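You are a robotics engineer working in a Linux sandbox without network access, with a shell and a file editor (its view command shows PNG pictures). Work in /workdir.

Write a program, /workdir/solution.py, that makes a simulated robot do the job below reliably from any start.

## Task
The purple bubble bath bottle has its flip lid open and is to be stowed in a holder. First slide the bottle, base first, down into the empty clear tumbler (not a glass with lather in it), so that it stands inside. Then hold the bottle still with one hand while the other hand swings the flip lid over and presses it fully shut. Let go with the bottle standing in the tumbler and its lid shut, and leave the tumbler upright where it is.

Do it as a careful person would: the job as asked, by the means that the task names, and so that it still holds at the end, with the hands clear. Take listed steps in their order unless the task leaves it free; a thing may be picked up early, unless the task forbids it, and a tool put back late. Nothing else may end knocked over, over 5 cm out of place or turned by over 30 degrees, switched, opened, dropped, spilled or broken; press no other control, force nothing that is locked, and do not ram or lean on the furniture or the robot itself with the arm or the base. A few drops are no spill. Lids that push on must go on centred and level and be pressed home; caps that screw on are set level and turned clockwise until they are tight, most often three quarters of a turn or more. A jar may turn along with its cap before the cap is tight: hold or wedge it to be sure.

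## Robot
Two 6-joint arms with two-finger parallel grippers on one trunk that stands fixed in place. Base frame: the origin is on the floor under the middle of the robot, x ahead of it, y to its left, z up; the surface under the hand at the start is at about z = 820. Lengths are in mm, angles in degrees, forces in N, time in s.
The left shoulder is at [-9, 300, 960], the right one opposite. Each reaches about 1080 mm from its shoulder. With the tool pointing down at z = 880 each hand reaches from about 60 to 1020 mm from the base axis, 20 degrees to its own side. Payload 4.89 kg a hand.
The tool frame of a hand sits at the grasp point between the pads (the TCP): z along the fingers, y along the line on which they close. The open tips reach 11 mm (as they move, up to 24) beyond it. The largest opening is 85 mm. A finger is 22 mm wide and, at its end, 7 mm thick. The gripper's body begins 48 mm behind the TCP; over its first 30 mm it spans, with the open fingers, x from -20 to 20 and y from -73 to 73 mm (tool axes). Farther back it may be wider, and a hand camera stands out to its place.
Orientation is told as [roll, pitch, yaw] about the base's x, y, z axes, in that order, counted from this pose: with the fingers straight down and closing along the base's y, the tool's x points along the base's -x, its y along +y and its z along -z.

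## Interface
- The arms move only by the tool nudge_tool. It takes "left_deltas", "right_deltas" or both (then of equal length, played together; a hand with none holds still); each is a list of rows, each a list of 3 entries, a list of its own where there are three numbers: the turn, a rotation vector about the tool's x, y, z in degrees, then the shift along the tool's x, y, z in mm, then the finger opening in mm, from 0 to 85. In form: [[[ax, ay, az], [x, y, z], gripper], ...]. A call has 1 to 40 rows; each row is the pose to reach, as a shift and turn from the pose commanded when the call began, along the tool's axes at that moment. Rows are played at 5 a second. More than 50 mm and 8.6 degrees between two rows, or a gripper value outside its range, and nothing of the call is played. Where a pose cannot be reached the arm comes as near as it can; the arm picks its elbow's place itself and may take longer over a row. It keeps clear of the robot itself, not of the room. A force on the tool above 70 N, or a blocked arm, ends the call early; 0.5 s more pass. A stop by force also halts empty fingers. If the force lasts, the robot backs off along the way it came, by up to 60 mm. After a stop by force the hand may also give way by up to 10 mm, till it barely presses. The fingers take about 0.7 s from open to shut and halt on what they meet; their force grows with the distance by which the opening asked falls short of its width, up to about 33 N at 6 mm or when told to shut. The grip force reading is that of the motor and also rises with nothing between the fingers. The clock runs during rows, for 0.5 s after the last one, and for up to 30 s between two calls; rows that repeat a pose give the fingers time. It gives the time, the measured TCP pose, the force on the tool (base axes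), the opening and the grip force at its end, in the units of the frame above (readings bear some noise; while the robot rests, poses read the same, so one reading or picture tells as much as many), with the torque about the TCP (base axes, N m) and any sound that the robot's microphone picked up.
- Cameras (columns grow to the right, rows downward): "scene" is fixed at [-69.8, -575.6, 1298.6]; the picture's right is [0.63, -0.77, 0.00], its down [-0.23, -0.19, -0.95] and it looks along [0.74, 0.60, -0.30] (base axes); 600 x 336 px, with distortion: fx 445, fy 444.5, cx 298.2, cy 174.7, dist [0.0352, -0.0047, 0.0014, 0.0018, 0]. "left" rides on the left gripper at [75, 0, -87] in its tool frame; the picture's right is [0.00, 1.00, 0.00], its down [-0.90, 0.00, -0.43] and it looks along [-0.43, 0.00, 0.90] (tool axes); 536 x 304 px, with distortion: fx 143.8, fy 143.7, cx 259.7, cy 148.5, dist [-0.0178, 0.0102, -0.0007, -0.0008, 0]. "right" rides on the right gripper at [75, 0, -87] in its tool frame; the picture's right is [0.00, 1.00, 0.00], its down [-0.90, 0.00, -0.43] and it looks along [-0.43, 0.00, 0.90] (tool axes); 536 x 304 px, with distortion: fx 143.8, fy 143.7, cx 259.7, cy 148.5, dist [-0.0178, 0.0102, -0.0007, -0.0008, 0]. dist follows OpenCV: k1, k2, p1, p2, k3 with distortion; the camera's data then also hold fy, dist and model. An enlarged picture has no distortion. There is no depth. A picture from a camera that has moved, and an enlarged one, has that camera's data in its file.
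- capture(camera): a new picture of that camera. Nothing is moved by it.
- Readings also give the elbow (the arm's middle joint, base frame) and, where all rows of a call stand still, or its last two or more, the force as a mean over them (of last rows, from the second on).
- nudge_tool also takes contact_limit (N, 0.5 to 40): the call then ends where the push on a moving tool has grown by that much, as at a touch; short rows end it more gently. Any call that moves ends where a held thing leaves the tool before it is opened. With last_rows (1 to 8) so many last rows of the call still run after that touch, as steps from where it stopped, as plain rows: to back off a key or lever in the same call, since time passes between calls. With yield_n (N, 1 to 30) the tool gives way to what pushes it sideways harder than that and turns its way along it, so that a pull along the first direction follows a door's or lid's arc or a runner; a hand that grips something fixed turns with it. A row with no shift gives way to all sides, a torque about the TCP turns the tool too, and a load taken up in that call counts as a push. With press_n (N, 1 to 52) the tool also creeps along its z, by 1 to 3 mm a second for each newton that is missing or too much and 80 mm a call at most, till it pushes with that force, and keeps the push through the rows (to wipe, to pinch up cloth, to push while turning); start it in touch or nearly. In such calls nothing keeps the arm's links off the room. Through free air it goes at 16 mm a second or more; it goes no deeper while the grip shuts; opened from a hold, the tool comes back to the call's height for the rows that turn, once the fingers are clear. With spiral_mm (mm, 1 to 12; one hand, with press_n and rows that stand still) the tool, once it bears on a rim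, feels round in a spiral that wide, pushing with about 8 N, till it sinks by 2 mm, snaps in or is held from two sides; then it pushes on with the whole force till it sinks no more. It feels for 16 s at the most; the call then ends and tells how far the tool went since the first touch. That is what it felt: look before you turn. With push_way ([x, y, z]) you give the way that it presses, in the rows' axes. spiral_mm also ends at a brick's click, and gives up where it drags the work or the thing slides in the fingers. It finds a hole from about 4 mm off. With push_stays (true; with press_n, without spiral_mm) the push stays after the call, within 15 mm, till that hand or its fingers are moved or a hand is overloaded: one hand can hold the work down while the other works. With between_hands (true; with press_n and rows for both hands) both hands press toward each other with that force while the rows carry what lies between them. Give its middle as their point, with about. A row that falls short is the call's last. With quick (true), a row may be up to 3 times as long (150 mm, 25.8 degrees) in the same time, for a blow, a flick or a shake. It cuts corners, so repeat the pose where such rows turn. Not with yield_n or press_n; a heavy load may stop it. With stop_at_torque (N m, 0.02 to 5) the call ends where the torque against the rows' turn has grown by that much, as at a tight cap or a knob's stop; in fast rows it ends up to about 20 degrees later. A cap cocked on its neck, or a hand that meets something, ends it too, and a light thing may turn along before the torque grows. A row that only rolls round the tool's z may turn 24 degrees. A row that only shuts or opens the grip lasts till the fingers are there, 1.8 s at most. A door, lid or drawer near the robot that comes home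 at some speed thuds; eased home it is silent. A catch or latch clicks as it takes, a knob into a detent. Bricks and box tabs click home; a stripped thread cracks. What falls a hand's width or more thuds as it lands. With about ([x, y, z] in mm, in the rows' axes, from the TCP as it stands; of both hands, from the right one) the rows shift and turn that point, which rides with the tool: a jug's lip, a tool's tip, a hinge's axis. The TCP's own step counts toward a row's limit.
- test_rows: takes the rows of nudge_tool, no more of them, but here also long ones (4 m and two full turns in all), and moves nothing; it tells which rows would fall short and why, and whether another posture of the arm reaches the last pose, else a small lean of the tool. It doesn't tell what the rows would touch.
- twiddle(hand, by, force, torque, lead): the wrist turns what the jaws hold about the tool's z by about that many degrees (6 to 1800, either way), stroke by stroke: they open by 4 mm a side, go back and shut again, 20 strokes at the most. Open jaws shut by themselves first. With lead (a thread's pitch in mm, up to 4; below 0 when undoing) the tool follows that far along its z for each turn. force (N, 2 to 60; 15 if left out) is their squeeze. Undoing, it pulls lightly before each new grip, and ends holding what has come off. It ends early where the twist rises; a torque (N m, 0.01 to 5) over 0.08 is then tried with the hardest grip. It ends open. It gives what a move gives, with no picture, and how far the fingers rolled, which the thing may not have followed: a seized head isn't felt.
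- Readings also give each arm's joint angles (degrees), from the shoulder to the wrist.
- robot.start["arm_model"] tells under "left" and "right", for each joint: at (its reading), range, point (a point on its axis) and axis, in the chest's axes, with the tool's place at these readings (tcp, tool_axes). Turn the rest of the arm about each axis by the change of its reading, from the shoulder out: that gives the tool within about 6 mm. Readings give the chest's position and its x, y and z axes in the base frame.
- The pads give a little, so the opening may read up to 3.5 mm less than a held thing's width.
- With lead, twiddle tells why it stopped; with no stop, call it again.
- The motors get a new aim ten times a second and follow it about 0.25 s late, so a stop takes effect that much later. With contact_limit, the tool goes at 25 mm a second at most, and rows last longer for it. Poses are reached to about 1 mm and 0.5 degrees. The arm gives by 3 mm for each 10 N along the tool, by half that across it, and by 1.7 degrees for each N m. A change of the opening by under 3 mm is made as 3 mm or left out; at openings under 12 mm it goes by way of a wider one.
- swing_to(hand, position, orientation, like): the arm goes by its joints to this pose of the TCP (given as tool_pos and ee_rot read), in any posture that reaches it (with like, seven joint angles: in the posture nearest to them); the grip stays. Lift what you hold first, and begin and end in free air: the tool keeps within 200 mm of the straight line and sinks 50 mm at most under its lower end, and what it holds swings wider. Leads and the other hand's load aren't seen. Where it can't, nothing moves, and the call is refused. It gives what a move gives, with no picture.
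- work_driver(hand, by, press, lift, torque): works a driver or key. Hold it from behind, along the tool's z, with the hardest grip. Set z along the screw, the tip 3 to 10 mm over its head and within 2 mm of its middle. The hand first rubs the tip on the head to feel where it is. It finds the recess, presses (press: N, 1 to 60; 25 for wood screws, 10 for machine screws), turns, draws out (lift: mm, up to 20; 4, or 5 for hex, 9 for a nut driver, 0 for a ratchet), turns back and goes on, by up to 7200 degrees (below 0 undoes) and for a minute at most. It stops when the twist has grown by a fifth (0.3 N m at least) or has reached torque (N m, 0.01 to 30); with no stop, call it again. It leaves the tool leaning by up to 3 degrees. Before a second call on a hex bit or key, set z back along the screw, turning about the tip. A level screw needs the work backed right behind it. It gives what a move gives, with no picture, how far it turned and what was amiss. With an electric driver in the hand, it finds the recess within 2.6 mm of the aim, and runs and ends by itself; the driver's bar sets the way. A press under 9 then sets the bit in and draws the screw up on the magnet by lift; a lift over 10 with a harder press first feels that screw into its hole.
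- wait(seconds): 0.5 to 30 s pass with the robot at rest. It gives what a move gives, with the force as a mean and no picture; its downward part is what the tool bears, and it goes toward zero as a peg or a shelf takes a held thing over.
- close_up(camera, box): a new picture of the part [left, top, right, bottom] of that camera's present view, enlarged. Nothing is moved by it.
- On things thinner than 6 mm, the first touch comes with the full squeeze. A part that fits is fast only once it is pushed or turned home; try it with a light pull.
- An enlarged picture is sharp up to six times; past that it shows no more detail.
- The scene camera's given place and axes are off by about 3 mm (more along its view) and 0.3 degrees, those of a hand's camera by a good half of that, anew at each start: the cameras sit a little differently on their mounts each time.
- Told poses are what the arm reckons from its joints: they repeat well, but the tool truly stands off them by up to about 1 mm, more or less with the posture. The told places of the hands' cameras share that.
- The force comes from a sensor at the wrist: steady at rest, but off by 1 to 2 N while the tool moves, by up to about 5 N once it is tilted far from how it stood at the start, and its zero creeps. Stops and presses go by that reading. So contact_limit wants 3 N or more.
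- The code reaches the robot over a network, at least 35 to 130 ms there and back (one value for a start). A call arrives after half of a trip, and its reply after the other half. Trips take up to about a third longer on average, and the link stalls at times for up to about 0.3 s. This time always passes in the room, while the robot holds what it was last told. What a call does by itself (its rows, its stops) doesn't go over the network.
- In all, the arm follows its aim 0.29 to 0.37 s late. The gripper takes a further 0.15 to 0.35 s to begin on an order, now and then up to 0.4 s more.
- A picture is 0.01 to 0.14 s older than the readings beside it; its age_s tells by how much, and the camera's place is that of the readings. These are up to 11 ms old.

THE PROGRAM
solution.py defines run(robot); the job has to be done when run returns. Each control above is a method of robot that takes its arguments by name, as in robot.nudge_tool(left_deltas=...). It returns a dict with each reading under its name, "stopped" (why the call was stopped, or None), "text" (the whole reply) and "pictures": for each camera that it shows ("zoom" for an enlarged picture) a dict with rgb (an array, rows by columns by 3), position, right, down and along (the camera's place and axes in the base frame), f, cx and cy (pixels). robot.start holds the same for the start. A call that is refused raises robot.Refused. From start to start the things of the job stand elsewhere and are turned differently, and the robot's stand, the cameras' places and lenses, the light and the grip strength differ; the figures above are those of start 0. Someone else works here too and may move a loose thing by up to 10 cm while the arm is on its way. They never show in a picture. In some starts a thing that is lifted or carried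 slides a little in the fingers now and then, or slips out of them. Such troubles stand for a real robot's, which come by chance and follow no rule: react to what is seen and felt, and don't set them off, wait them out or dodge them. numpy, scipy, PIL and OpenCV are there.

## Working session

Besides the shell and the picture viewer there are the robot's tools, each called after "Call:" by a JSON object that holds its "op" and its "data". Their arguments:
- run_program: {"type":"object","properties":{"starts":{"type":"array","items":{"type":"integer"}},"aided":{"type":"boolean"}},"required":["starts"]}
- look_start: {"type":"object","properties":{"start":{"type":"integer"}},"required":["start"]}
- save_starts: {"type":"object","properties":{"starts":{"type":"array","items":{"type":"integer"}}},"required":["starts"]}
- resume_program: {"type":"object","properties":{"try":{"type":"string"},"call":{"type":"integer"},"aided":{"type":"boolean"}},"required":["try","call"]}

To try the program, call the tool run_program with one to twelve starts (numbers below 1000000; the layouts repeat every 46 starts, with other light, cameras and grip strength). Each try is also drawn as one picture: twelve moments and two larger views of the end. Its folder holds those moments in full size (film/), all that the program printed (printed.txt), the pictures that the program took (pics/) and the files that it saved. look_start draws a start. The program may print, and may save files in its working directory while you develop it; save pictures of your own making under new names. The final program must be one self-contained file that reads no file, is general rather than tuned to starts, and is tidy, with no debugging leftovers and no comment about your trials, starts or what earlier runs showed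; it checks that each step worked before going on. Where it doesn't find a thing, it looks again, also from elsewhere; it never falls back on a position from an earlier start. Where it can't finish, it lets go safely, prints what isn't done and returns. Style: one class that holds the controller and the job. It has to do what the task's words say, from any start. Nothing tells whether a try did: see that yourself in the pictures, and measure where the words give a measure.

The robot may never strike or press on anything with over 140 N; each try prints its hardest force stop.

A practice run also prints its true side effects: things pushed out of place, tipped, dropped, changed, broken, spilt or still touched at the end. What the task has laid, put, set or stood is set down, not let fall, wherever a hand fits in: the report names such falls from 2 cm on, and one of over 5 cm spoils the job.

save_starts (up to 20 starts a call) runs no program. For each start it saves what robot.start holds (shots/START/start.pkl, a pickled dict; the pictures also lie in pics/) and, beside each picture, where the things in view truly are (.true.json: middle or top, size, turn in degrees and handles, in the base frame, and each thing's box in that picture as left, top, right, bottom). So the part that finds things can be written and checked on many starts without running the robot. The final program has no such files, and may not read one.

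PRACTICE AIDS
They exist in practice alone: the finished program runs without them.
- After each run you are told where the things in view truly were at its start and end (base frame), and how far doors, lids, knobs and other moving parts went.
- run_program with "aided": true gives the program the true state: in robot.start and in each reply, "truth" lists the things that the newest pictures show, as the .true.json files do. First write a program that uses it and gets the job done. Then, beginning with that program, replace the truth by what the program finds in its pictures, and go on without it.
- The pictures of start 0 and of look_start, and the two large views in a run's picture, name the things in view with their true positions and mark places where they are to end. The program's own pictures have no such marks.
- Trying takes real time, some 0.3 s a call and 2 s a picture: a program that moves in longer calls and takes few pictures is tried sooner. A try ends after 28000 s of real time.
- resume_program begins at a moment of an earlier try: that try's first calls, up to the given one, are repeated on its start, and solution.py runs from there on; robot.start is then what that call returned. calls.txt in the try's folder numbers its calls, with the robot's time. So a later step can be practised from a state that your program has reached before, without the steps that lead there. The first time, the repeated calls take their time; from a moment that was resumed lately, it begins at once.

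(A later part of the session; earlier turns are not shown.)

```bash
cd /workdir; sed -n 1,450p dev/main.py
```

```text
"""Stand the bubble bath bottle in the clear tumbler, then shut its flip lid with the other hand.

Lengths are in mm and angles in degrees; poses are 4 x 4 matrices in the base frame.
The bottle's own frame has its origin in the middle of its base, x along its broad faces,
y toward the hinge and z up its axis. Solids are arrays of balls, one row (x, y, z, radius) each.
A step that goes wrong raises RuntimeError; the hands are then cleared and the job is taken up anew.
"""
from itertools import product
from operator import itemgetter

import cv2
import numpy as np
from numpy.linalg import inv, norm
from scipy import ndimage
from scipy.spatial import cKDTree
from scipy.spatial.distance import cdist
from scipy.spatial.transform import Rotation

UP = np.array([0.0, 0.0, 1.0])
COUNTER = 820.0

# Robot
SIDE = {"left": 1, "right": -1}
OTHER = {"left": "right", "right": "left"}
CAMERAS = ("left", "right", "scene")
ARM_BASE = np.array([60.0, 420.0, 960.0])
UPPER_ARM, FOREARM, WRIST_ASIDE, WRIST, TOOL = 425.0, 392.0, 134.0, 100.0, 242.0
JOINT_LOW = np.array([-160, -88, 18, -58, 18, -165])
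JOINT_HIGH = np.array([160, 105, 156, 265, 162, 165])
LENS_IN_TOOL = np.array([75.0, 0.0, -87.0])
MAST, MAST_RADIUS = np.array([-110.0, 0.0]), 70.0
OPEN, SHUT = 85.0, 0.0
# Places to look from and to wait at: x, distance to the hand's own side, z, dip of the fingers
SURVEY = ((360, 320, 1250, 90), (420, 190, 1250, 90), (520, 320, 1250, 85), (550, 180, 1250, 76),
          (620, 310, 1240, 68), (700, 150, 1230, 64), (720, 260, 1230, 60))
PARK = (330, 340, 1310, 90)
# Walls are not looked for, so the arms keep behind a fence, which gives way only where the work lies far out:
# the bearings of its sides, their least distance from the robot, and their least distance beyond the work
FENCE_BEARINGS = np.radians((-90, -45, 0, 45, 90))
FENCE, FENCE_BEYOND = np.array([565, 870, 820, 870, 565]), np.array([225, 60, 100, 60, 225])

# Bottle: height, half width and half thickness; labels: from and to which angle and height
PROFILE = np.array([(0, 29.5, 17.5), (3, 32.7, 19.9), (8, 33.5, 20.9), (30, 33.7, 21.1), (45, 33.1, 20.6),
                    (65, 30.5, 18.7), (85, 32.6, 20.1), (105, 33.3, 20.3), (118, 32.9, 19.8),
                    (125, 31.6, 18.9), (135, 26.7, 16.5), (145, 21.9, 16.9), (155, 18.2, 17.5), (160, 17.3, 17)])
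LABELS = ((-152.4, -27.6, 15.9, 105.3), (36.4, 143.6, 20.1, 94.6))
CAP_RADIUS, CAP_FOOT, CAP_TOP = 19.3, 160.0, 175.3
HINGE = np.array([0.0, 19.5, 177.0])
LID_UNDER, LID_TOP, LID_AJAR, LID_STOP = -1.4, 8.1, 110.0, 150.0
NOTHING, PURPLE, LABEL, CAP, LID = range(5)
GRIP_HEIGHT, SLID_HEIGHTS, LIFT = 105.0, (127.0, 148.0, 169.0), 110.0
# Grips in the bottle's frame: height, bearing, dip and roll
CARRYING_GRIPS = tuple(product((GRIP_HEIGHT,), range(0, 360, 90), (35, 22, 46, 10), (0,)))
DRAGGING_GRIPS = tuple(product((25, GRIP_HEIGHT), range(0, 360, 90), (-46, -33, -18, 0, 18, 35), (0, 180)))

# Tumbler
RIM_HEIGHT, RIM_RADIUS = COUNTER + 91.5, 38.3
SEATED, HOVER = COUNTER + 38.0, 108.5

PLAIN_EDGE, PURPLE_EDGE, DARK_LINE = range(3)
MATCHED = 0.25
COST, REGRIP_COST = itemgetter(0), 6.0
ATTEMPTS = 12


def unit(vectors):
    return vectors / norm(vectors, axis=-1, keepdims=True)


def rigid(shift=(0, 0, 0), turn=(0, 0, 0)):
    """The pose with this shift and this rotation vector."""
    pose = np.eye(4)
    pose[:3, :3] = Rotation.from_rotvec(np.radians(turn)).as_matrix()
    pose[:3, 3] = shift
    return pose


def turn_of(pose):
    return Rotation.from_matrix(pose[:3, :3]).as_rotvec(degrees=True)


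def heading(vector):
    return np.degrees(np.arctan2(vector[1], vector[0]))


def wrapped(angle):
    return (angle + 180) % 360 - 180


def placed(pose, points):
    """Points or balls, carried from the pose's frame into its parent's."""
    points = np.array(points, float)
    points[..., :3] = points[..., :3] @ pose[:3, :3].T + pose[:3, 3]
    return points


def balls(points, radius):
    points = np.reshape(points, (-1, 3))
    return np.c_[points, np.full(len(points), radius)]


def ring(radius, height, count):
    angles = np.linspace(0, 2 * np.pi, count)
    return np.c_[radius * np.cos(angles), radius * np.sin(angles), np.full(count, height)]


def distance(some, others):
    return (cdist(some[:, :3], others[:, :3]) - some[:, 3:] - others[:, 3]).min()


def pointing(place, bearing, dip, roll=0):
    """Tool pose whose fingers point along a bearing and dip below the level, camera underneath."""
    return rigid(place, bearing * UP) @ rigid(turn=(0, 90 + dip, 0)) @ rigid(turn=roll * UP)


class BottleStower:
    def __init__(self, robot):
        self.robot = robot
        self.state = robot.start
        self.clicked = self.pressed = False
        self.opening = dict.fromkeys(SIDE, OPEN)
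        self.hand_solids = {}
        self.build_bottle()
        self.lenses = {camera: self.picture(camera) for camera in CAMERAS}
        self.lens_poses = {hand: self.where(hand) for hand in SIDE}
        self.fence = np.max([FENCE, *(self.sprawl(self.swept(hand, [self.where(hand)])) + 10 for hand in SIDE)], 0)
        self.waiting = {hand: self.swept(hand, [self.station(hand, PARK)]) + (0, 0, 0, 10) for hand in SIDE}
        self.clutter = None
        self.allowance = 0
        self.bottle = None
        self.lid_angle = LID_AJAR
        self.rim = None
        self.holder = None
        self.grip = None
        self.tried = []
        self.first_place = self.picked_at = None
        self.way_out = None

    # ------------------------------------------------------------------ shapes

    @staticmethod
    def section(height):
        """Half width, half thickness and squareness of the bottle's oval section."""
        return (np.interp(height, PROFILE[:, 0], PROFILE[:, 1]), np.interp(height, PROFILE[:, 0], PROFILE[:, 2]),
                np.interp(height, (125, 155), (2.53, 2)))

    def skin(self, angle, height):
        angle, height = np.broadcast_arrays(np.radians(angle), height)
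        wide, thick, power = self.section(height)
        scale = (abs(np.cos(angle)) ** power + abs(np.sin(angle)) ** power) ** (-1 / power)
        return np.stack([wide * np.cos(angle) * scale, thick * np.sin(angle) * scale, height], -1)

    @staticmethod
    def lid_frame(angle):
        """The lid's middle and axes in the bottle's frame."""
        return rigid(HINGE, (-angle, 0, 0)) @ rigid((0, -HINGE[1], 0))

    def build_bottle(self):
        """The bottle as a grid of parts, as a surface with normals, and as the curves drawn on it."""
        x, y, z = np.ogrid[-40:41, -25:26, -1:178]
        wide, thick, power = self.section(z)
        body = (abs(x / wide) ** power + abs(y / thick) ** power < 1) & (z >= 0) & (z < CAP_FOOT)
        around = np.degrees(np.arctan2(y / thick, x / wide))
        self.parts = (body * PURPLE).astype(np.uint8)
        self.parts[(np.hypot(x, y) < CAP_RADIUS) & (z >= CAP_FOOT) & (z <= CAP_TOP)] = CAP
        self.curves = [(self.skin(np.arange(0, 361, 10), 1), PURPLE),
                       (ring(CAP_RADIUS, CAP_FOOT, 25), CAP), (ring(CAP_RADIUS, CAP_TOP, 25), CAP)]
        for first, last, low, high in LABELS:
            self.parts[body & (around > first) & (around < last) & (z > low) & (z < high)] = LABEL
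            self.curves += [(self.skin(angle, np.linspace(low + 3, high - 3, 14)), LABEL) for angle in (first, last)]
            self.curves += [(self.skin(np.linspace(first + 5, last - 5, 10), level), LABEL) for level in (low, high)]
        angle, height = np.meshgrid(np.arange(0, 361, 3), np.arange(6, 158, 4))
        self.surface = self.skin(angle, height)
        self.normals = unit(np.cross(self.skin(angle + 1, height) - self.skin(angle - 1, height),
                                     self.skin(angle, height + 2) - self.skin(angle, height - 2)))

    def bottle_solid(self, pose):
        lid = np.vstack([ring(CAP_RADIUS - 3, 3.5, 12), [(0, 0, 3.5), (0, -20, 3.5)]])
        return placed(pose, np.vstack([balls(self.surface[::3, ::10], 1), balls(ring(CAP_RADIUS - 8, 168, 7), 8),
                                       placed(self.lid_frame(self.lid_angle), balls(lid, 5))]))

    def tumbler_solid(self):
        walls = [ring(RIM_RADIUS - 5, -depth, 19) for depth in range(5, 90, 16)]
        return balls(np.vstack(walls) + self.rim[:3], 6)

    def hand_solid(self, opening):
        """The gripper and its camera in the tool frame, as boxes filled with balls."""
        opening = round(opening)
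        if opening not in self.hand_solids:
            half, span = opening / 2, 62 + 13 * opening / OPEN
            tip = 11 + 13 * np.sqrt(max(0.0, 1 - (opening / OPEN) ** 2))
            boxes = [((-20, -span, -94), (20, span, -48)), ((-38, -38, -240), (38, 38, -85)),
                     ((-55, -18, -114), (-31, 18, -78)), ((35, -14, -115), (99, 14, -78))]
            for side in (1, -1):
                boxes += [((-11, side * half, tip - 37), (11, side * (half + 13), tip)),
                          ((-17, side * half, tip - 72), (17, side * (half + span + 20) / 2, tip - 37))]
            filled = []
            for corners in boxes:
                low, high = np.min(corners, 0), np.max(corners, 0)
                radius = (high - low).min() / 2
                counts = np.ceil((high - low - 2 * radius) / (1.4 * radius) - 0.01).astype(int) + 1
                filled.append(balls(list(product(*map(np.linspace, low + radius, high - radius, counts))), radius))
            self.hand_solids[opening] = np.vstack(filled)
        return self.hand_solids[opening]

    def arm_solid(self, hand, pose, opening, strict=True):
        """The whole arm, elbow up, with its tool at this pose; if strict, None where it is out of reach."""
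        side, fingers, base = SIDE[hand], pose[:3, 2], self.base(hand)
        wrist = pose[:3, 3] - TOOL * fingers
        offset = wrist - base
        swing = np.arctan2(offset[1], offset[0]) + side * np.arcsin(min(1, WRIST_ASIDE / norm(offset[:2])))
        ahead = np.array([np.cos(swing), np.sin(swing), 0])
        inward = side * np.array([ahead[1], -ahead[0], 0])
        link = unit(side * np.cross(inward, fingers))
        out, up = (offset - WRIST * link) @ ahead, (offset - WRIST * link)[2]
        bend = np.arccos(np.clip((out ** 2 + up ** 2 - UPPER_ARM ** 2 - FOREARM ** 2)
                                 / (2 * UPPER_ARM * FOREARM), -1, 1))
        lean = np.arctan2(out, up) - np.arctan2(FOREARM * np.sin(bend), UPPER_ARM + FOREARM * np.cos(bend))
        joints = np.degrees([swing, lean, bend, lean + bend + np.pi / 2 - np.arctan2(link @ ahead, link[2]),
                             np.arccos(np.clip(fingers @ inward, -1, 1)),
                             np.arctan2(link @ pose[:3, 1], -link @ pose[:3, 0])])
        joints[3] = wrapped(joints[3] - 103) + 103
        if strict and (norm(offset[:2]) < 180 or (joints < JOINT_LOW).any() or (joints > JOINT_HIGH).any()):
            return None
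        elbow = base + UPPER_ARM * (ahead * np.sin(lean) + UP * np.cos(lean))
        knee = wrist - WRIST * link
        return np.vstack([placed(pose, self.hand_solid(opening)),
                          balls([base, *np.linspace(base, elbow, 7) + WRIST_ASIDE * inward], 62),
                          balls(np.linspace(elbow, knee - WRIST_ASIDE * inward, 8), 50),
                          balls([elbow + 180 * inward, elbow + WRIST_ASIDE / 2 * inward], 62),
                          balls([knee - WRIST_ASIDE / 2 * inward, knee, (knee + wrist) / 2, wrist], 52)])

    def arm_now(self, hand):
        """The arm as it stands, with what it carries."""
        arm = self.arm_solid(hand, self.where(hand), min(self.gap(hand), OPEN), strict=False)
        return np.vstack([arm, self.bottle_solid(self.bottle)]) if hand == self.holder else arm

    def swept(self, hand, poses):
        """All that the arm takes up at these poses."""
        return np.vstack([self.arm_solid(hand, pose, OPEN, strict=False) for pose in poses])

    @staticmethod
    def sprawl(solid):
        """How far a solid stands out toward each side of the fence."""
        return (solid[:, :2] @ (np.cos(FENCE_BEARINGS), np.sin(FENCE_BEARINGS)) + solid[:, 3:]).max(0)

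    @staticmethod
    def base(hand):
        return ARM_BASE * (1, SIDE[hand], 1)

    # ------------------------------------------------------------------ moving

    def where(self, hand):
        pose = rigid(self.state[hand + "_tool_pos"])
        angles = Rotation.from_euler("xyz", self.state[hand + "_ee_rot"], degrees=True)
        pose[:3, :3] = angles.as_matrix() @ np.diag([-1, 1, -1])
        return pose

    def gap(self, hand):
        return self.state[hand + "_finger_gap"]

    def nudge(self, hand, steps, **options):
        """Play poses given in the tool's present frame; returns why the call stopped early, if it did."""
        rows = [[turn_of(step).tolist(), step[:3, 3].tolist(), self.opening[hand]] for step in steps]
        self.state = self.robot.nudge_tool(**{hand + "_deltas": rows}, **options)
        self.clicked |= any(line.startswith("heard") and "click" in line for line in self.state["text"].split("\n"))
        if self.holder and self.gap(self.holder) < 25:
            self.holder = self.bottle = None
            raise RuntimeError("the bottle has slipped out of the hand")
        if hand == self.holder:
            self.bottle = self.where(hand) @ inv(self.grip)
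        return self.state["stopped"]

    def play(self, hand, poses, **options):
        """Go through these poses. True if a touch that was felt for, or a sliding load, ended that early."""
        for first in range(0, len(poses), 22):
            chunk = list(poses[first:first + 22])
            origin = inv(self.where(hand))
            stopped = self.nudge(hand, [origin @ pose for pose in chunk + chunk[-1:]], **options)
            if stopped and hand == self.holder and "left the tool" in stopped:
                self.nudge(hand, [np.eye(4)] * 5)
                return True
            if stopped and "contact_limit" in options:
                return True
            if stopped:
                raise RuntimeError(f"the {hand} arm was stopped: {stopped}")
            if norm(self.where(hand)[:3, 3] - chunk[-1][:3, 3]) > 20:
                raise RuntimeError(f"the {hand} arm fell short of its aim")
        return False

    def fingers(self, hand, opening):
        if self.opening[hand] != opening:
            self.opening[hand] = opening
            stopped = self.nudge(hand, [np.eye(4)] * 5)
            if stopped and "force" in stopped:
                raise RuntimeError(f"the {hand} fingers were stopped: {stopped}")

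    @staticmethod
    def line(start, goal, step):
        shift, turn = goal[:3, 3] - start[:3, 3], turn_of(inv(start) @ goal)
        count = int(max(norm(shift) / step, norm(turn) * 5 / step)) + 1
        return [rigid(share * shift) @ start @ rigid(turn=share * turn) for share in np.arange(1, count + 1) / count]

    def slide(self, hand, goal, step=20, **options):
        """Go straight to the goal; the other hand makes way first if it is idle and too near."""
        other, poses = OTHER[hand], self.line(self.where(hand), goal, step)
        if other != self.holder and distance(self.swept(hand, poses), self.arm_now(other)) < 15:
            self.park(other)
        return self.play(hand, poses, **options)

    def arc(self, hand, start, goal, step):
        """Poses on a way that swings about the arm's base, which keeps an upright load upright.

        A level turn goes the long way round where the joints do not allow the short one.
        """
        base = self.base(hand)
        wrists = [pose @ rigid(-TOOL * UP) for pose in (start, goal)]
        swings = [heading(wrist[:3, 3] - base) for wrist in wrists]
        first, last = [inv(rigid(base, swing * UP)) @ wrist for swing, wrist in zip(swings, wrists)]
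        shift, turn = last[:3, 3] - first[:3, 3], turn_of(inv(first) @ last)
        level = abs(first[2, :3] @ turn) > max(30, 0.96 * norm(turn))
        ways = [[rigid(base, np.interp(share, (0, 1), swings) * UP) @ rigid(share * shift) @ first
                 @ rigid(turn=share * way_round) @ rigid(TOOL * UP) for share in np.linspace(0, 1, 9)]
                for way_round in ([turn, turn - 360 * unit(turn)] if level else [turn])]
        dense = min(ways, key=lambda way: sum(self.arm_solid(hand, pose, SHUT) is None for pose in way))
        return [pose for a, b in zip(dense, dense[1:]) for pose in self.line(a, b, step)]

    def room(self, hand, poses, opening, things, load=None):
        """The least distance from the arm and its load to the robot, the room and these things."""
        least, split = np.inf, len(self.hand_solid(opening))
        for pose in poses:
            arm = self.arm_solid(hand, pose, opening)
            if arm is None:
                return -np.inf
            least = min(least, 4 * (distance(arm[:split], arm[split:split + 16]) - 28))
            if load is not None:
                arm = np.vstack([arm, placed(pose, load)])
            least = min(least, 4 * ((arm[:, 2] - arm[:, 3]).min() - COUNTER),
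                        (self.fence - self.sprawl(arm)).min() + 10,
                        (norm(arm[:, :2] - MAST, axis=1) - arm[:, 3]).min() - MAST_RADIUS)
            if len(things):
                least = min(least, distance(arm, np.vstack(things)))
            if self.clutter is not None:
                apart = self.clutter.query(arm[:, :3], distance_upper_bound=130)[0] - arm[:, 3]
                least = min(least, apart.min() + self.allowance)
        return least

    def obstacles(self, hand):
        """The other arm, the tumbler and the bottle, unless that is held."""
        things = [self.arm_now(OTHER[hand]) + (0, 0, 0, 10)] + ([] if self.rim is None else [self.tumbler_solid()])
        return things if self.bottle is None or self.holder else things + [self.bottle_solid(self.bottle)]

    def route(self, hand, goal, shunned=()):
        """A free way to the goal, over the top unless it is a short one; None if there is none."""
        start, carrying = self.where(hand), hand == self.holder
        load = self.bottle_solid(inv(self.grip)) if carrying else None
        things = [*self.obstacles(hand), *shunned]
        opening, step = min(self.gap(hand), OPEN), 22 if carrying else 34
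        first, last = [self.room(hand, [pose], opening, things, load) for pose in (start, goal)]
        if last < -10:
            return None
        stops = [[start, *(rigid(max(0, level - pose[2, 3]) * UP) @ pose for pose in (start, goal)), goal]
                 for level in (1080, 1140, 1200, 1270)]
        if not carrying:
            stops += [way[:2] + [self.station(hand, SURVEY[0])] + way[2:] for way in stops]
        stops.insert(0 if len(self.line(start, goal, 30)) < 6 else len(stops), [start, goal])
        best, widest = None, -np.inf
        for way in stops:
            legs = [(a, b) for a, b in zip(way, way[1:]) if not np.allclose(a, b)]
            poses = [pose for a, b in legs for pose in self.arc(hand, a, b, step)] or [goal]
            rooms = np.array([self.room(hand, [pose], opening, things, load) for pose in poses])
            gained = 3 * np.arange(len(poses)) - 3
            wanted = np.minimum(35, np.minimum(max(first, -60) + gained, last + gained[::-1]))
            spare = (rooms - wanted)[-max(1, len(poses) - 1):]
            if spare.min() >= 0:
                return poses
            if spare.min() > widest and ((spare >= 0) | (rooms[-len(spare):] > min(first - 3, last - 3, 8))).all():
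                best, widest = poses, spare.min()
        return best

    def travel(self, hand, goal):
        poses = self.route(hand, goal)
        if poses is None:
            raise RuntimeError(f"the {hand} arm has no free way")
        return self.play(hand, self.thinned(poses, 30 if hand == self.holder else 45))

    def rise(self, hand, height):
        self.slide(hand, rigid(height * UP) @ self.where(hand), 14)

    @staticmethod
    def thinned(poses, step):
        """The same way in as few rows as this step allows."""
        kept = poses[:1]
        for pose, following in zip(poses[1:], poses[2:]):
            change = inv(kept[-1]) @ following
            if norm(change[:3, 3]) > step or norm(turn_of(change)) > step / 6:
                kept.append(pose)
        return kept + poses[-1:]

    @staticmethod
    def station(hand, spot):
        return pointing((spot[0], SIDE[hand] * spot[1], spot[2]), 0, spot[3])

    def park(self, hand):
        """Take a hand straight up from among the things, then to its waiting place."""
        pose, goal = self.where(hand), self.station(hand, PARK)
        if pose[2, 3] < 1100:
            rise = self.line(pose, rigid((1130 - pose[2, 3]) * UP) @ pose, 25)
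            if self.room(hand, rise, min(self.gap(hand), OPEN), self.obstacles(hand)) > 15:
                self.play(hand, rise)
        if norm(pose[:3, 3] - goal[:3, 3]) > 20:
            self.travel(hand, goal)

    # ------------------------------------------------------------------ pictures

    def prepared(self, view, camera):
        """A picture with its log colours and purpleness, and the arms that may block its sight."""
        rgb = cv2.GaussianBlur(view["rgb"].astype(np.float32), (0, 0), 0.6 if "dist" in view else 1.0)
        red, green, blue = rgb.transpose(2, 0, 1)
        purple = np.clip((np.minimum(1.4 * red, blue) - green) / (np.maximum(blue, green) + 10) / 0.3, 0, 1)
        arms = np.vstack([self.arm_solid(hand, self.where(hand), min(self.gap(hand), OPEN), strict=False)
                          for hand in SIDE])
        view = {key: np.asarray(value) for key, value in view.items()}
        arms = arms[norm(arms[:, :3] - view["position"], axis=1) > arms[:, 3] + 28]
        return dict(view, camera=camera, arms=arms, tone=np.dstack([np.log(rgb + 12), purple]))

    def picture(self, camera):
        return self.prepared(self.robot.capture(camera=camera)["pictures"][camera], camera)

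    def close_ups(self, solid, cameras=CAMERAS):
        """Enlarged pictures of this solid from those cameras that have it in sight."""
        views = []
        for camera in cameras:
            lens = dict(self.lenses[camera])
            if camera in SIDE:
                change = self.where(camera) @ inv(self.lens_poses[camera])
                lens.update({axis: change[:3, :3] @ lens[axis] for axis in ("right", "down", "along")},
                            position=placed(change, lens["position"]))
            size = np.array(lens["rgb"].shape[1::-1])
            pixels = self.project(lens, solid[:, :3])
            pixels = pixels[((pixels > 0) & (pixels < size)).all(1)]
            if len(pixels) < len(solid) / 4:
                continue
            half = np.maximum(0.6 * np.ptp(pixels, axis=0) + 6, 28)
            middle = (pixels.min(0) + pixels.max(0)) / 2
            box = np.r_[np.maximum(middle - half, 0), np.minimum(middle + half, size)].astype(int).tolist()
            views.append(self.prepared(self.robot.close_up(camera=camera, box=box)["pictures"]["zoom"], camera))
        return views

    @staticmethod
```

```bash
cd /workdir; sed -n 450,900p dev/main.py
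```

```text
    @staticmethod
    def project(view, points):
        offset = points - view["position"]
        depth = np.maximum(offset @ view["along"], 1e-3)
        x, y = offset @ view["right"] / depth, offset @ view["down"] / depth
        if "dist" in view:
            k1, k2, p1, p2 = view["dist"][:4]
            x, y = np.clip(x, -4, 4), np.clip(y, -4, 4)
            r2 = np.minimum(x * x + y * y, 5)
            gain = 1 + k1 * r2 + k2 * r2 * r2
            x, y = (x * gain + 2 * p1 * x * y + p2 * (r2 + 2 * x * x),
                    y * gain + 2 * p2 * x * y + p1 * (r2 + 2 * y * y))
        pixels = np.stack([view["cx"] + view["f"] * x, view["cy"] + view.get("fy", view["f"]) * y], -1)
        return np.clip(pixels, -999, 1999).astype(np.float32)

    @staticmethod
    def rays(view, pixels):
        matrix = np.array([[view["f"], 0, view["cx"]], [0, view["fy"], view["cy"]], [0, 0, 1]])
        flat = cv2.undistortPoints(pixels.reshape(-1, 1, 2).astype(float), matrix, view["dist"]).reshape(pixels.shape)
        return flat[..., :1] * view["right"] + flat[..., 1:] * view["down"] + view["along"]

    def sample(self, view, points, outside=np.nan):
        return cv2.remap(view["tone"], self.project(view, points), None, cv2.INTER_LINEAR,
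                         borderMode=cv2.BORDER_CONSTANT, borderValue=(outside,) * 4)

    @staticmethod
    def unblocked(eye, points, solid):
        """Which points the eye sees past this solid."""
        sight, centres = unit(points - eye), solid[:, :3] - eye
        along = np.clip(sight @ centres.T, 0, norm(points - eye, axis=1)[:, None])
        return ((centres ** 2).sum(1) - 2 * along * (sight @ centres.T) + along ** 2 > solid[:, 3] ** 2).all(1)

    def clearest(self, views, solid, count):
        """The views that show the most of this solid."""
        def worth(view):
            pixels = self.project(view, solid[:, :3])
            shown = ((pixels > 0) & (pixels < view["rgb"].shape[1::-1])).all(1)
            shown &= self.unblocked(view["position"], solid[:, :3], view["arms"])
            return shown.mean() ** 2 * view["f"] / norm(solid[:, :3].mean(0) - view["position"])
        return sorted(views, key=worth)[-count:]

    # ------------------------------------------------------------------ fitting shapes to pictures

    def part_seen(self, eye, points, lid_angle, beyond=150):
        """The part of the bottle that the eye meets first on its way through each point (bottle's frame)."""
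        march = points[:, None] + unit(points - eye)[:, None] * np.arange(-180, beyond, 1.5)[:, None]
        cell = np.clip(np.rint(march + (40, 25, 1)).astype(int), 0, np.array(self.parts.shape) - 1)
        part = self.parts[cell[..., 0], cell[..., 1], cell[..., 2]]
        x, y, z = placed(inv(self.lid_frame(lid_angle)), march).transpose(2, 0, 1)
        part[(x * x + y * y < CAP_RADIUS ** 2) & (z > LID_UNDER) & (z < LID_TOP)] = LID
        return part[np.arange(len(part)), (part > NOTHING).argmax(1)]

    def bottle_edges(self, eye, bottle, lid_angle, lid_only=False):
        """Points on the edges that the bottle shows to this eye, the way across each, and its kind."""
        eye = placed(inv(bottle), eye)
        curves = [(placed(self.lid_frame(lid_angle), ring(CAP_RADIUS, level, 25)), LID)
                  for level in (LID_UNDER, LID_TOP)] + ([] if lid_only else self.curves)
        points = np.vstack([(curve[1:] + curve[:-1]) / 2 for curve, _ in curves])
        across = np.cross(np.vstack([np.diff(curve, axis=0) for curve, _ in curves]), points - eye)
        owner = np.concatenate([np.full(len(curve) - 1, part) for curve, part in curves])
        if not lid_only:
            slope = (self.normals * (self.surface - eye)).sum(-1)
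            horizon = np.nonzero(slope[:, 1:] * slope[:, :-1] < 0)
            points, across = np.vstack([points, self.surface[horizon]]), np.vstack([across, self.normals[horizon]])
            owner = np.r_[owner, np.full(len(horizon[0]), PURPLE)]
        sight = unit(points - eye)
        across = unit(across - sight * (across * sight).sum(1, keepdims=True))
        before, after = (self.part_seen(eye, points + side * across, lid_angle) for side in (-1.5, 1.5))
        low, high = np.minimum(before, after), np.maximum(before, after)
        facing = (unit(points * (1, 2.6, 0)) * sight).sum(1) < -0.15
        keep = (low != high) & np.select([owner == PURPLE, owner == LABEL],
                                         [low == NOTHING, (low == PURPLE) & (high == LABEL) & facing], high == owner)
        across[after == PURPLE] *= -1
        kind = np.where((before == PURPLE) | (after == PURPLE), PURPLE_EDGE, PLAIN_EDGE)
        return placed(bottle, points[keep]), across[keep] @ bottle[:3, :3].T, kind[keep]

    def rim_edges(self, eye, rim, bottle):
        outward = ring(1, 0, 61)[1:]
        points = rim[:3] + rim[3] * outward
        across = unit(np.cross(np.cross(UP, outward), points - eye))
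        keep = np.ones(len(points), bool)
        if bottle is not None:
            local = inv(bottle)
            keep = self.part_seen(placed(local, eye), placed(local, points), self.lid_angle) == NOTHING
        return points[keep], across[keep], np.full(keep.sum(), DARK_LINE)

    def edge_evidence(self, view, points, across, kind, offsets):
        """How clearly the picture shows an edge of the right kind at each offset from each point."""
        profile = self.sample(view, points[:, None] + across[:, None] * offsets[:, None])
        seen = np.isfinite(profile).all((1, 2)) & self.unblocked(view["position"], points, view["arms"])
        profile, reach = np.nan_to_num(profile), offsets[-1] - 5
        pixel = norm(points.mean(0) - view["position"]) / view["f"]
        width = max(0.5, reach / 12, 0.7 * pixel) / (offsets[1] - offsets[0])
        step = ndimage.gaussian_filter1d(profile, width, axis=1, order=1, mode="nearest") * width * 2.5
        grey = profile[..., :3].mean(-1)
        dip = np.subtract(*(ndimage.gaussian_filter1d(grey, width * k, axis=1, mode="nearest") for k in (3, 1)))
        purple = ndimage.uniform_filter1d(profile[..., 3], 10, axis=1, mode="nearest")
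        inner, outer = np.roll(purple, 7, 1), np.roll(purple, -7, 1)
        strength = np.choose(kind[:, None], [
            np.sqrt((step[..., :3] ** 2).mean(-1)) * (1 - np.maximum(inner, outer)) / 0.12,
            (step[..., 1] - 0.4 * step[..., 3]) * (0.4 + 0.6 * inner) * (1 - outer) / 0.2,
            (dip - 0.3 * abs(step[..., 1])) / 0.03])
        peak = (strength >= np.roll(strength, 1, 1)) & (strength > np.maximum(np.roll(strength, -1, 1), 0))
        return (peak & seen[:, None] & (abs(offsets) <= reach)) * strength ** 2 / (1 + strength ** 2), seen

    def align(self, views, bottle=None, play=(1,) * 6, rim=None, rim_play=(20, 20, 0.5, 0.2), reaches=(14, 8, 5, 3)):
        """Fit the bottle's pose and the tumbler's rim (x, y, z, radius) to the edges in these views.

        play tells how far each may be off, in mm and degrees. Each camera may be a little off too.
        Returns both, the share of their edges that was found, and the views with their cameras put right.
        """
        target = rim[:3] if bottle is None else bottle[:3, 3]
        slack = [(2 + 0.003 * norm(view["position"] - target)) * (1 if view["camera"] in SIDE else 2) for view in views]
        stiffness = np.r_[play[:3], np.radians(play[3:]), rim_play, np.repeat(slack, 3)] ** -2.0
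        total = np.zeros(len(stiffness))
        fit = {"bottle": bottle, "rim": rim, "views": views, "bottle_match": 0.0, "rim_match": 0.0}
        for reach in reaches:
            offsets, rows = np.arange(-reach - 5, reach + 5.01, 0.4), []
            middle = None if bottle is None else placed(fit["bottle"], (0, 0, GRIP_HEIGHT))
            for index, view in enumerate(fit["views"]):
                edges = [] if bottle is None else [self.bottle_edges(view["position"], fit["bottle"], self.lid_angle)]
                edges += [] if rim is None else [self.rim_edges(view["position"], fit["rim"], fit["bottle"])]
                points, across, kind = map(np.concatenate, zip(*edges))
                if not len(points):
                    continue
                slopes, on_rim = np.zeros((len(points), len(total))), kind == DARK_LINE
                if bottle is not None:
                    slopes[~on_rim, :6] = np.c_[across, np.cross(points - middle, across)][~on_rim]
                if rim is not None:
                    slopes[on_rim, 6:10] = np.c_[across, (across * unit(points - fit["rim"][:3])).sum(1)][on_rim]
                slopes[:, 10 + 3 * index:13 + 3 * index] = -across
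                rows.append((slopes, kind, *self.edge_evidence(view, points, across, kind, offsets)))
            if not rows:
                break
            slopes, kind, evidence, seen = map(np.concatenate, zip(*rows))
            trust = np.where(kind == PLAIN_EDGE, 0.2 if reach > 6 else 0.6, 1)[:, None] * evidence ** 2
            change = np.zeros(len(total))
            for blur in reach * np.geomspace(0.6, 0.22, 10):
                near = trust * np.exp(-0.5 * ((offsets - (slopes @ change)[:, None]) / blur) ** 2)
                mass = near.sum(1) + 1e-9
                weight = mass / (mass + 0.3) / (blur ** 2 + 1) / 2
                change = np.linalg.solve(slopes.T @ (slopes * weight[:, None]) + np.diag(stiffness),
                                         slopes.T @ (weight * (near @ offsets) / mass) - stiffness * total)
            total += change
            if bottle is not None:
                fit["bottle"] = rigid(middle + change[:3], np.degrees(change[3:6])) @ rigid(-middle) @ fit["bottle"]
            if rim is not None:
                fit["rim"] = rim + total[6:10]
            fit["views"] = [dict(view, position=view["position"] + shift)
                            for view, shift in zip(views, total[10:].reshape(-1, 3))]
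            found = (evidence * (abs(offsets - (slopes @ change)[:, None]) < 1.3)).max(1)
            for name, own in (("bottle_match", kind != DARK_LINE), ("rim_match", kind == DARK_LINE)):
                fit[name] = found[own].sum() / (seen[own].sum() + 20)
        return fit

    def best_fit(self, views, guesses, play, **options):
        """Try each guess at the bottle's pose roughly, then finish the one that matches best."""
        if len(guesses) > 1:
            fits = [self.align(views, guess, play, reaches=(20, 11, 6)) for guess in guesses]
            guesses = [max(fits, key=lambda fit: fit["bottle_match"])["bottle"]]
        return self.align(views, guesses[0], play, **options)

    def measure_lid(self, fit):
        """The lid's angle at which its outline matches the pictures best."""
        angles, offsets, scores = np.arange(0, LID_STOP + 1, 5), np.arange(-7, 7.01, 0.4), []
        for angle in angles:
            found, count = 0.0, 10
            for view in fit["views"]:
                edges = self.bottle_edges(view["position"], fit["bottle"], angle, lid_only=True)
                if len(edges[0]):
                    evidence, seen = self.edge_evidence(view, *edges, offsets)
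                    found += (evidence * np.exp(-0.5 * (offsets / 1.3) ** 2)).max(1).sum()
                    count += seen.sum()
            scores.append(found / count)
        self.lid_scores = scores
        return angles[np.argmax(scores)]

    # ------------------------------------------------------------------ finding things

    @staticmethod
    def level_grid(height, step):
        x, y = np.meshgrid(np.arange(150, 1200, step), np.arange(-800, 900, step))
        return np.stack([x, y, np.full(x.shape, height)], -1).astype(float)

    @staticmethod
    def peaks(grid, maps, count, near=None):
        """The places where the best third of these maps agrees most."""
        score = np.sort(maps, 0)[-max(2, len(maps) // 3):].mean(0)
        if near is not None:
            score[norm(grid[..., :2] - near[:2], axis=-1) > 160] = -1
        places = []
        for _ in range(count):
            places.append(grid[np.unravel_index(score.argmax(), score.shape)])
            score[norm(grid - places[-1], axis=-1) < 50] = -1
        return places

    def rim_places(self, views, count, near=None):
        """Places where a thin dark ring of the tumbler's size lies at the height of its rim."""
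        step, maps = 3, []
        grid = self.level_grid(RIM_HEIGHT, step)

        def shifted(image, way):
            matrix = np.float32([[1, 0, way[0] / step], [0, 1, way[1] / step]])
            return cv2.warpAffine(image, matrix, image.shape[::-1], borderMode=cv2.BORDER_REPLICATE)

        for view in views:
            grey, votes = self.sample(view, grid)[..., :3].mean(-1), 0
            for way in ring(1, 0, 25)[:12]:
                dark = np.minimum(shifted(grey, 7 * way), shifted(grey, -7 * way)) - grey
                dark = np.nan_to_num(np.clip(dark / 0.08, 0, 1))
                votes = votes + shifted(dark, RIM_RADIUS * way) + shifted(dark, -RIM_RADIUS * way)
            maps.append(cv2.dilate(votes, np.ones((3, 3))))
        return self.peaks(grid, maps, count, near)

    def purple_places(self, views, height, count):
        """Places where a purple patch as large as the bottle's shoulder lies at this height."""
        grid = self.level_grid(height, 5)
        patches = [self.sample(view, grid, 0)[..., 3] for view in views]
        maps = [cv2.GaussianBlur(patch, (0, 0), 3.2) - cv2.GaussianBlur(patch, (0, 0), 9) for patch in patches]
        return self.peaks(grid, maps, count)

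    def has_lather(self, views, rim):
        """Lather is whiter than the counter around the glass, which an empty glass lets show through."""
        inside = np.stack([ring(radius, -72, 24) for radius in (4, 10, 16)]) + rim[:3]
        around = np.stack([ring(radius, -91, 24) for radius in (50, 58, 66)]) + rim[:3]
        tones = [[self.sample(view, points, 0) for points in (inside, around)] for view in views]
        tints = np.median([[tone[..., 2] - tone[..., 0] for tone in pair] for pair in tones], axis=(2, 3))
        return np.median(tints[:, 0] - tints[:, 1]) > 0.13

    def find_tumbler(self, views):
        """Of the rings in sight, take the clearest one that tops an empty glass of the tumbler's size."""
        fits = []
        for place in self.rim_places(views, 3, near=self.rim):
            glass = balls(np.vstack([ring(RIM_RADIUS, -depth, 12) for depth in (0, 85)]) + place, 0)
            shown = self.clearest(views, glass, 7)
            rim = self.align(shown, rim=np.r_[place, RIM_RADIUS], rim_play=(20, 20, 15, 4))["rim"]
            if abs(rim[2] - RIM_HEIGHT) < 9 and abs(rim[3] - RIM_RADIUS) < 2.5:
                if self.rim is not None or not self.has_lather(shown, rim):
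                    fits.append(self.align(shown, rim=np.r_[rim[:2], RIM_HEIGHT, RIM_RADIUS], reaches=(6, 4)))
        best = max(fits, key=lambda fit: fit["rim_match"], default=None)
        if best is None or best["rim_match"] < 0.8 * MATCHED:
            raise RuntimeError("the tumbler is not in sight")
        self.rim = best["rim"]

    def bottle_guesses(self, views):
        """Sets of poses that the bottle may have: standing, in the tumbler, or lying on a broad face."""
        for place in self.purple_places(views, COUNTER + 132, 2):
            if norm(place[:2] - self.rim[:2]) > 50:
                yield [rigid((*place[:2], COUNTER), yaw * UP) for yaw in range(0, 360, 45)], (25, 25, 1, 0.3, 0.3, 30)
        yield [rigid((*self.rim[:2], SEATED), yaw * UP) @ rigid(turn=(lean, 0, 0))
               for yaw in range(0, 360, 45) for lean in (-12, 0, 12)], (4, 4, 10, 4, 4, 30)
        for place in self.purple_places(views, COUNTER + 30, 3):
            lying = [rigid((*place[:2], COUNTER + 21), yaw * UP) @ rigid(turn=(face, 0, 0)) @ rigid(-128 * UP)
                     for yaw in range(0, 360, 30) for face in (90, -90)]
            yield lying, (25, 25, 5, 4, 4, 25)

    def find_bottle(self, views):
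        fits = []
        for guesses, play in self.bottle_guesses(views):
            shown = self.clearest(views, np.vstack([self.bottle_solid(guess)[::8] for guess in guesses]), 5)
            fits.append(self.best_fit(shown, guesses, play))
            if fits[-1]["bottle_match"] > 1.5 * MATCHED:
                break
        best = max(fits, key=lambda fit: fit["bottle_match"])
        if best["bottle_match"] < MATCHED:
            raise RuntimeError("the bottle is not in sight")
        self.bottle = best["bottle"]
        if self.first_place is None:
            self.first_place = self.bottle[:2, 3]

    def depth_points(self, view, others):
        """Points above the counter, found by trying level after level for each pixel of this view."""
        levels = np.r_[0, np.arange(COUNTER - 24, COUNTER + 290, 8)]
        own = view["tone"][:int(0.62 * len(view["tone"])), :, :3]
        size = own.shape[1::-1]
        pixels = np.stack(np.meshgrid(*map(np.arange, size)), -1)
        rays = self.rays(view, pixels[::4, ::4])
        rays /= np.minimum(rays[..., 2:], -0.05)

        def mean(image):
            return cv2.blur(image, (7, 7))

        def summed(image):
            return cv2.transform(image, np.ones((1, 3), np.float32))

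        own_mean = mean(own)
        own_spread = summed(mean(own * own) - own_mean ** 2)
        colours, scores = [np.ascontiguousarray(other["tone"][..., :3]) for other in others], []
        for level in levels:
            points, alike = view["position"] + rays * (level - view["position"][2]), []
            for other, colour in zip(others, colours):
                lookup = cv2.warpAffine(self.project(other, points), np.float32([[4, 0, 0], [0, 4, 0]]), size,
                                        borderMode=cv2.BORDER_REPLICATE)
                seen = cv2.remap(colour, lookup, None, cv2.INTER_LINEAR, borderMode=cv2.BORDER_REPLICATE)
                seen_mean = mean(seen)
                spread = summed(mean(seen * seen) - seen_mean ** 2 + 0.05 * (seen_mean - own_mean) ** 2)
                alike.append(2 * summed(mean(own * seen) - own_mean * seen_mean) / (own_spread + spread + 0.002))
            scores.append(np.sort(alike, 0)[-3:].mean(0))
        scores = np.array(scores)
        best, height = scores.max(0), levels[scores.argmax(0)]
        rival = np.where(abs(levels[:, None, None] - height) > 35, scores, -1).max(0)
        sure = (best > 0.65) & (best > rival + 0.12) & (height > COUNTER + 25) & (height < levels[-1])
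        if not sure.any():
            return np.zeros((0, 3))
        rays = self.rays(view, pixels[sure])
        return view["position"] + rays * ((height[sure] - view["position"][2]) / rays[:, 2])[:, None]

    def map_clutter(self, views):
        """Add to the map of all else on the counter: columns under the points that three views agree on."""
        views, clouds = [view for view in views if view["camera"] in SIDE], []
        bottle = cKDTree(np.vstack([self.bottle_solid(self.bottle @ rigid(turn=turn * UP))[:, :3] for turn in (0, 180)]))
        for view in views:
            apart = [norm(other["position"] - view["position"]) for other in views]
            unlike = [gap + 400 * norm(other["along"] - view["along"]) + 1e4 * (gap < 50)
                      for gap, other in zip(apart, views)]
            points = self.depth_points(view, [views[index] for index in np.argsort(unlike)[:5]])
            smear = points[:, None] + unit(points - view["position"])[:, None] * np.arange(-30, 61, 10)[:, None]
            clouds.append(points[bottle.query(smear, distance_upper_bound=30)[0].min(1) > 24])
        points = np.vstack(clouds)
        votes = sum(cKDTree(cloud).query(points, distance_upper_bound=10)[0] < 10 for cloud in clouds if len(cloud))
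        cells, counts = np.unique(np.rint(points[votes >= 3] / 8), axis=0, return_counts=True)
        tops = np.vstack([cells[counts >= 4] * 8] + ([] if self.clutter is None else [self.clutter.data]))
        tops = tops[norm(tops[:, :2] - self.rim[:2], axis=1) > np.where(tops[:, 2] > RIM_HEIGHT + 25, 50, 60)]
        tops = tops[cKDTree(self.bottle_solid(self.bottle)[:, :2]).query(tops[:, :2])[0] > 14]
        columns = np.unique(np.vstack([tops - depth * UP for depth in range(0, 290, 8)]), axis=0)
        self.clutter = cKDTree(columns[columns[:, 2] > COUNTER])

    def survey(self, attempt):
        """Look over the counter from many places, from somewhat different ones at each attempt."""
        views = [self.picture(camera) for camera in CAMERAS]
        hands = sorted(SIDE, key=lambda hand: abs(self.where(hand)[1, 3]))
        for hand in hands:
            self.fingers(hand, SHUT)
        for spot in SURVEY:
            for hand in hands:
                self.travel(hand, self.station(hand, np.add(spot, (0, 0, -25 * (attempt % 2), -5 * (attempt % 3)))))
                views.append(self.picture(hand))
        for hand in hands:
            self.park(hand)
        views.append(self.picture("scene"))
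        self.find_tumbler(views)
        self.find_bottle(views)
        self.map_clutter(views)
        work = np.vstack([self.tumbler_solid(), self.bottle_solid(self.bottle)])
        self.fence = np.maximum(self.fence, self.sprawl(work) + FENCE_BEYOND)

    def watch(self, hand, target, coming=()):
        """Put a free hand where its camera sees the target from another side than the other hand's does."""
        self.fingers(hand, SHUT)
        poses = [self.where(OTHER[hand]), *coming]
        busy = self.swept(OTHER[hand], poses)
        things = [busy, self.tumbler_solid()]
        things += [self.bottle_solid(rigid(rise * UP) @ self.bottle) for rise in (-LIFT, 0, LIFT)]
        taken = heading(target - placed(poses[-1], LENS_IN_TOOL))
        straight, options = heading(target - self.base(hand)), []
        marks = target + np.outer((-80, 0, 80), UP)
        for veer, dip, away in product(range(-45, 46, 15), (25, 38, 52), (270, 340, 430, 540)):
            pose = pointing((0, 0, 0), straight + veer, dip + 4)
            eye = target - away * pointing((0, 0, 0), straight + veer, dip)[:3, 2]
            pose[:3, 3] = eye - pose[:3, :3] @ LENS_IN_TOOL
            room = self.room(hand, [pose], SHUT, things)
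            if room > 30:
                sights = eye + (marks - eye)[:, None] * np.linspace(0.1, 0.85, 25)[:, None]
                clear = (self.clutter.query(sights)[0].min(1) > 6) & self.unblocked(eye, marks, busy)
                square = abs(np.sin(np.radians(straight + veer - taken)))
                options.append((4 * (1 - square) + 4 * (1 - clear.mean()) + away / 200 + dip / 30 + abs(veer) / 50
                                + max(0, 70 - room) / 25, len(options), pose))
        for _, _, pose in sorted(options)[:8]:
            if self.route(hand, pose, [np.vstack(things) + (0, 0, 0, 10)]) and self.route(hand, pose):
                self.travel(hand, pose)
                return
        self.park(hand)

    # ------------------------------------------------------------------ planning

    @staticmethod
    def tightness(room):
        """What it costs to have only so much room."""
        return np.inf if room < 0 else (max(0, 35 - room) / 12) ** 2

    def awkwardness(self, hand, pose):
        """What it costs to point the fingers aside from where the arm reaches."""
        reach = unit((pose[:3, 3] - self.base(hand))[:2])
        return 3 * (norm(pose[:2, 2]) - pose[:2, 2] @ reach)

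    def distrust(self, hand, grip):
        """What it costs to come from a side that has been tried several times already."""
        tries = sum(hand == taker and way @ grip[:3, 2] > 0.8 for taker, way in self.tried)
        return 5 * max(0, tries - 2)

    def in_tumbler(self, bottle):
        return norm(bottle[:2, 3] - self.rim[:2]) < 20 and bottle[2, 3] < RIM_HEIGHT - 25

    def lid_path(self, bottle, tool):
        """Poses at which shut fingers, turned like this tool, just touch the lid on its way over."""
        hand = placed(tool, self.hand_solid(SHUT) - (0, 0, 18, 0))
        backs, path = np.arange(40.0, 3, -1), []
        for angle in np.r_[np.arange(min(self.lid_angle + 22, LID_STOP + 4), 22, -11), 16]:
            lid, away = bottle @ self.lid_frame(angle), (bottle @ self.lid_frame(min(angle, LID_AJAR)))[:3, 2]
            tips = placed(lid, (0, -8, LID_TOP)) + backs[:, None] * away
            x, y, z = placed(inv(lid), tips[:, None] + hand[:, :3]).transpose(2, 0, 1)
            apart = np.hypot(np.maximum(np.hypot(x, y + 1) - CAP_RADIUS - 1, 0), z - np.clip(z, LID_UNDER, LID_TOP))
            touching = (apart < hand[:, 3]).any(1)
            if touching[0]:
                return None
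            tip = tips[touching.argmax()] + (9 if angle > LID_STOP else 1) * away
            path.append(rigid(tip - 18 * tool[:3, 2]) @ tool)
        return path

    def plan_closing(self, holder, bottle, grip):
        """The cheapest way for the other hand to swing the lid of the bottle so held: its cost and its poses."""
        hand, best = OTHER[holder], (np.inf, None)
        if grip[2, 3] > GRIP_HEIGHT + 25:
            return best
        holding_arm = self.arm_solid(holder, bottle @ grip, self.width(grip), strict=False) - (0, 0, 0, 4)
        straight = heading(bottle[:3, 3] - self.base(hand))
        options = sorted(((90 - dip) / 30 + abs(veer) / 50 + abs(roll) / 90, dip, veer, roll)
                         for dip, veer, roll in product((90, 72, 55, 40, 28), (0, -25, 25, -50, 50), (0, -90, 90)))
        for cost, dip, veer, roll in options:
            if cost >= best[0]:
                break
            tool = pointing((0, 0, 0), straight + veer, dip, roll)
            if self.arm_solid(hand, rigid(placed(bottle, HINGE + 100 * UP)) @ tool, SHUT) is None:
                continue
            path = self.lid_path(bottle, tool)
            if path is None:
                continue
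            path.insert(0, rigid(70 * UP) @ path[0])
            if self.room(hand, self.line(*path[:2], 20), SHUT, [self.bottle_solid(bottle)]) < 3:
                continue
            checked = path[:1] + path[1::3] + [rigid(shift * UP) @ path[-1] for shift in (-12, 60)]
            cost += self.tightness(self.room(hand, checked, SHUT, [holding_arm]) - 8)
            best = min(best, (cost, path), key=COST)
        return best

    def plan_opening(self, holder, bottle, grip):
        """The cheapest way for the other hand to pinch a shut lid by its sides and lift it open: cost and poses."""
        holding_arm = self.arm_solid(holder, bottle @ grip, self.width(grip), strict=False) - (0, 0, 0, 4)
        best, middle = (np.inf, None), (LID_UNDER + LID_TOP) / 2 * UP
        for dip, bearing, roll in product((90, 75, 60, 48), (90, 270), (0, 180)):
            pinch = pointing((0, 0, 0), bearing, dip, roll) @ rigid(-19.5 * UP)
            path = [bottle @ rigid(placed(self.lid_frame(angle), middle)) @ pinch for angle in range(0, 101, 10)]
            path = [rigid(60 * UP) @ path[0], *path, rigid(70 * UP) @ path[-1]]
            room = self.room(OTHER[holder], path[:2] + path[-2:], 62, [holding_arm])
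            best = min(best, (self.tightness(room - 8) + (90 - dip) / 20, path), key=COST)
        return best

    def width(self, grip):
        """How thick the bottle is between the fingers."""
        return 2 * norm(self.section(GRIP_HEIGHT)[:2] * grip[:2, 1])
```

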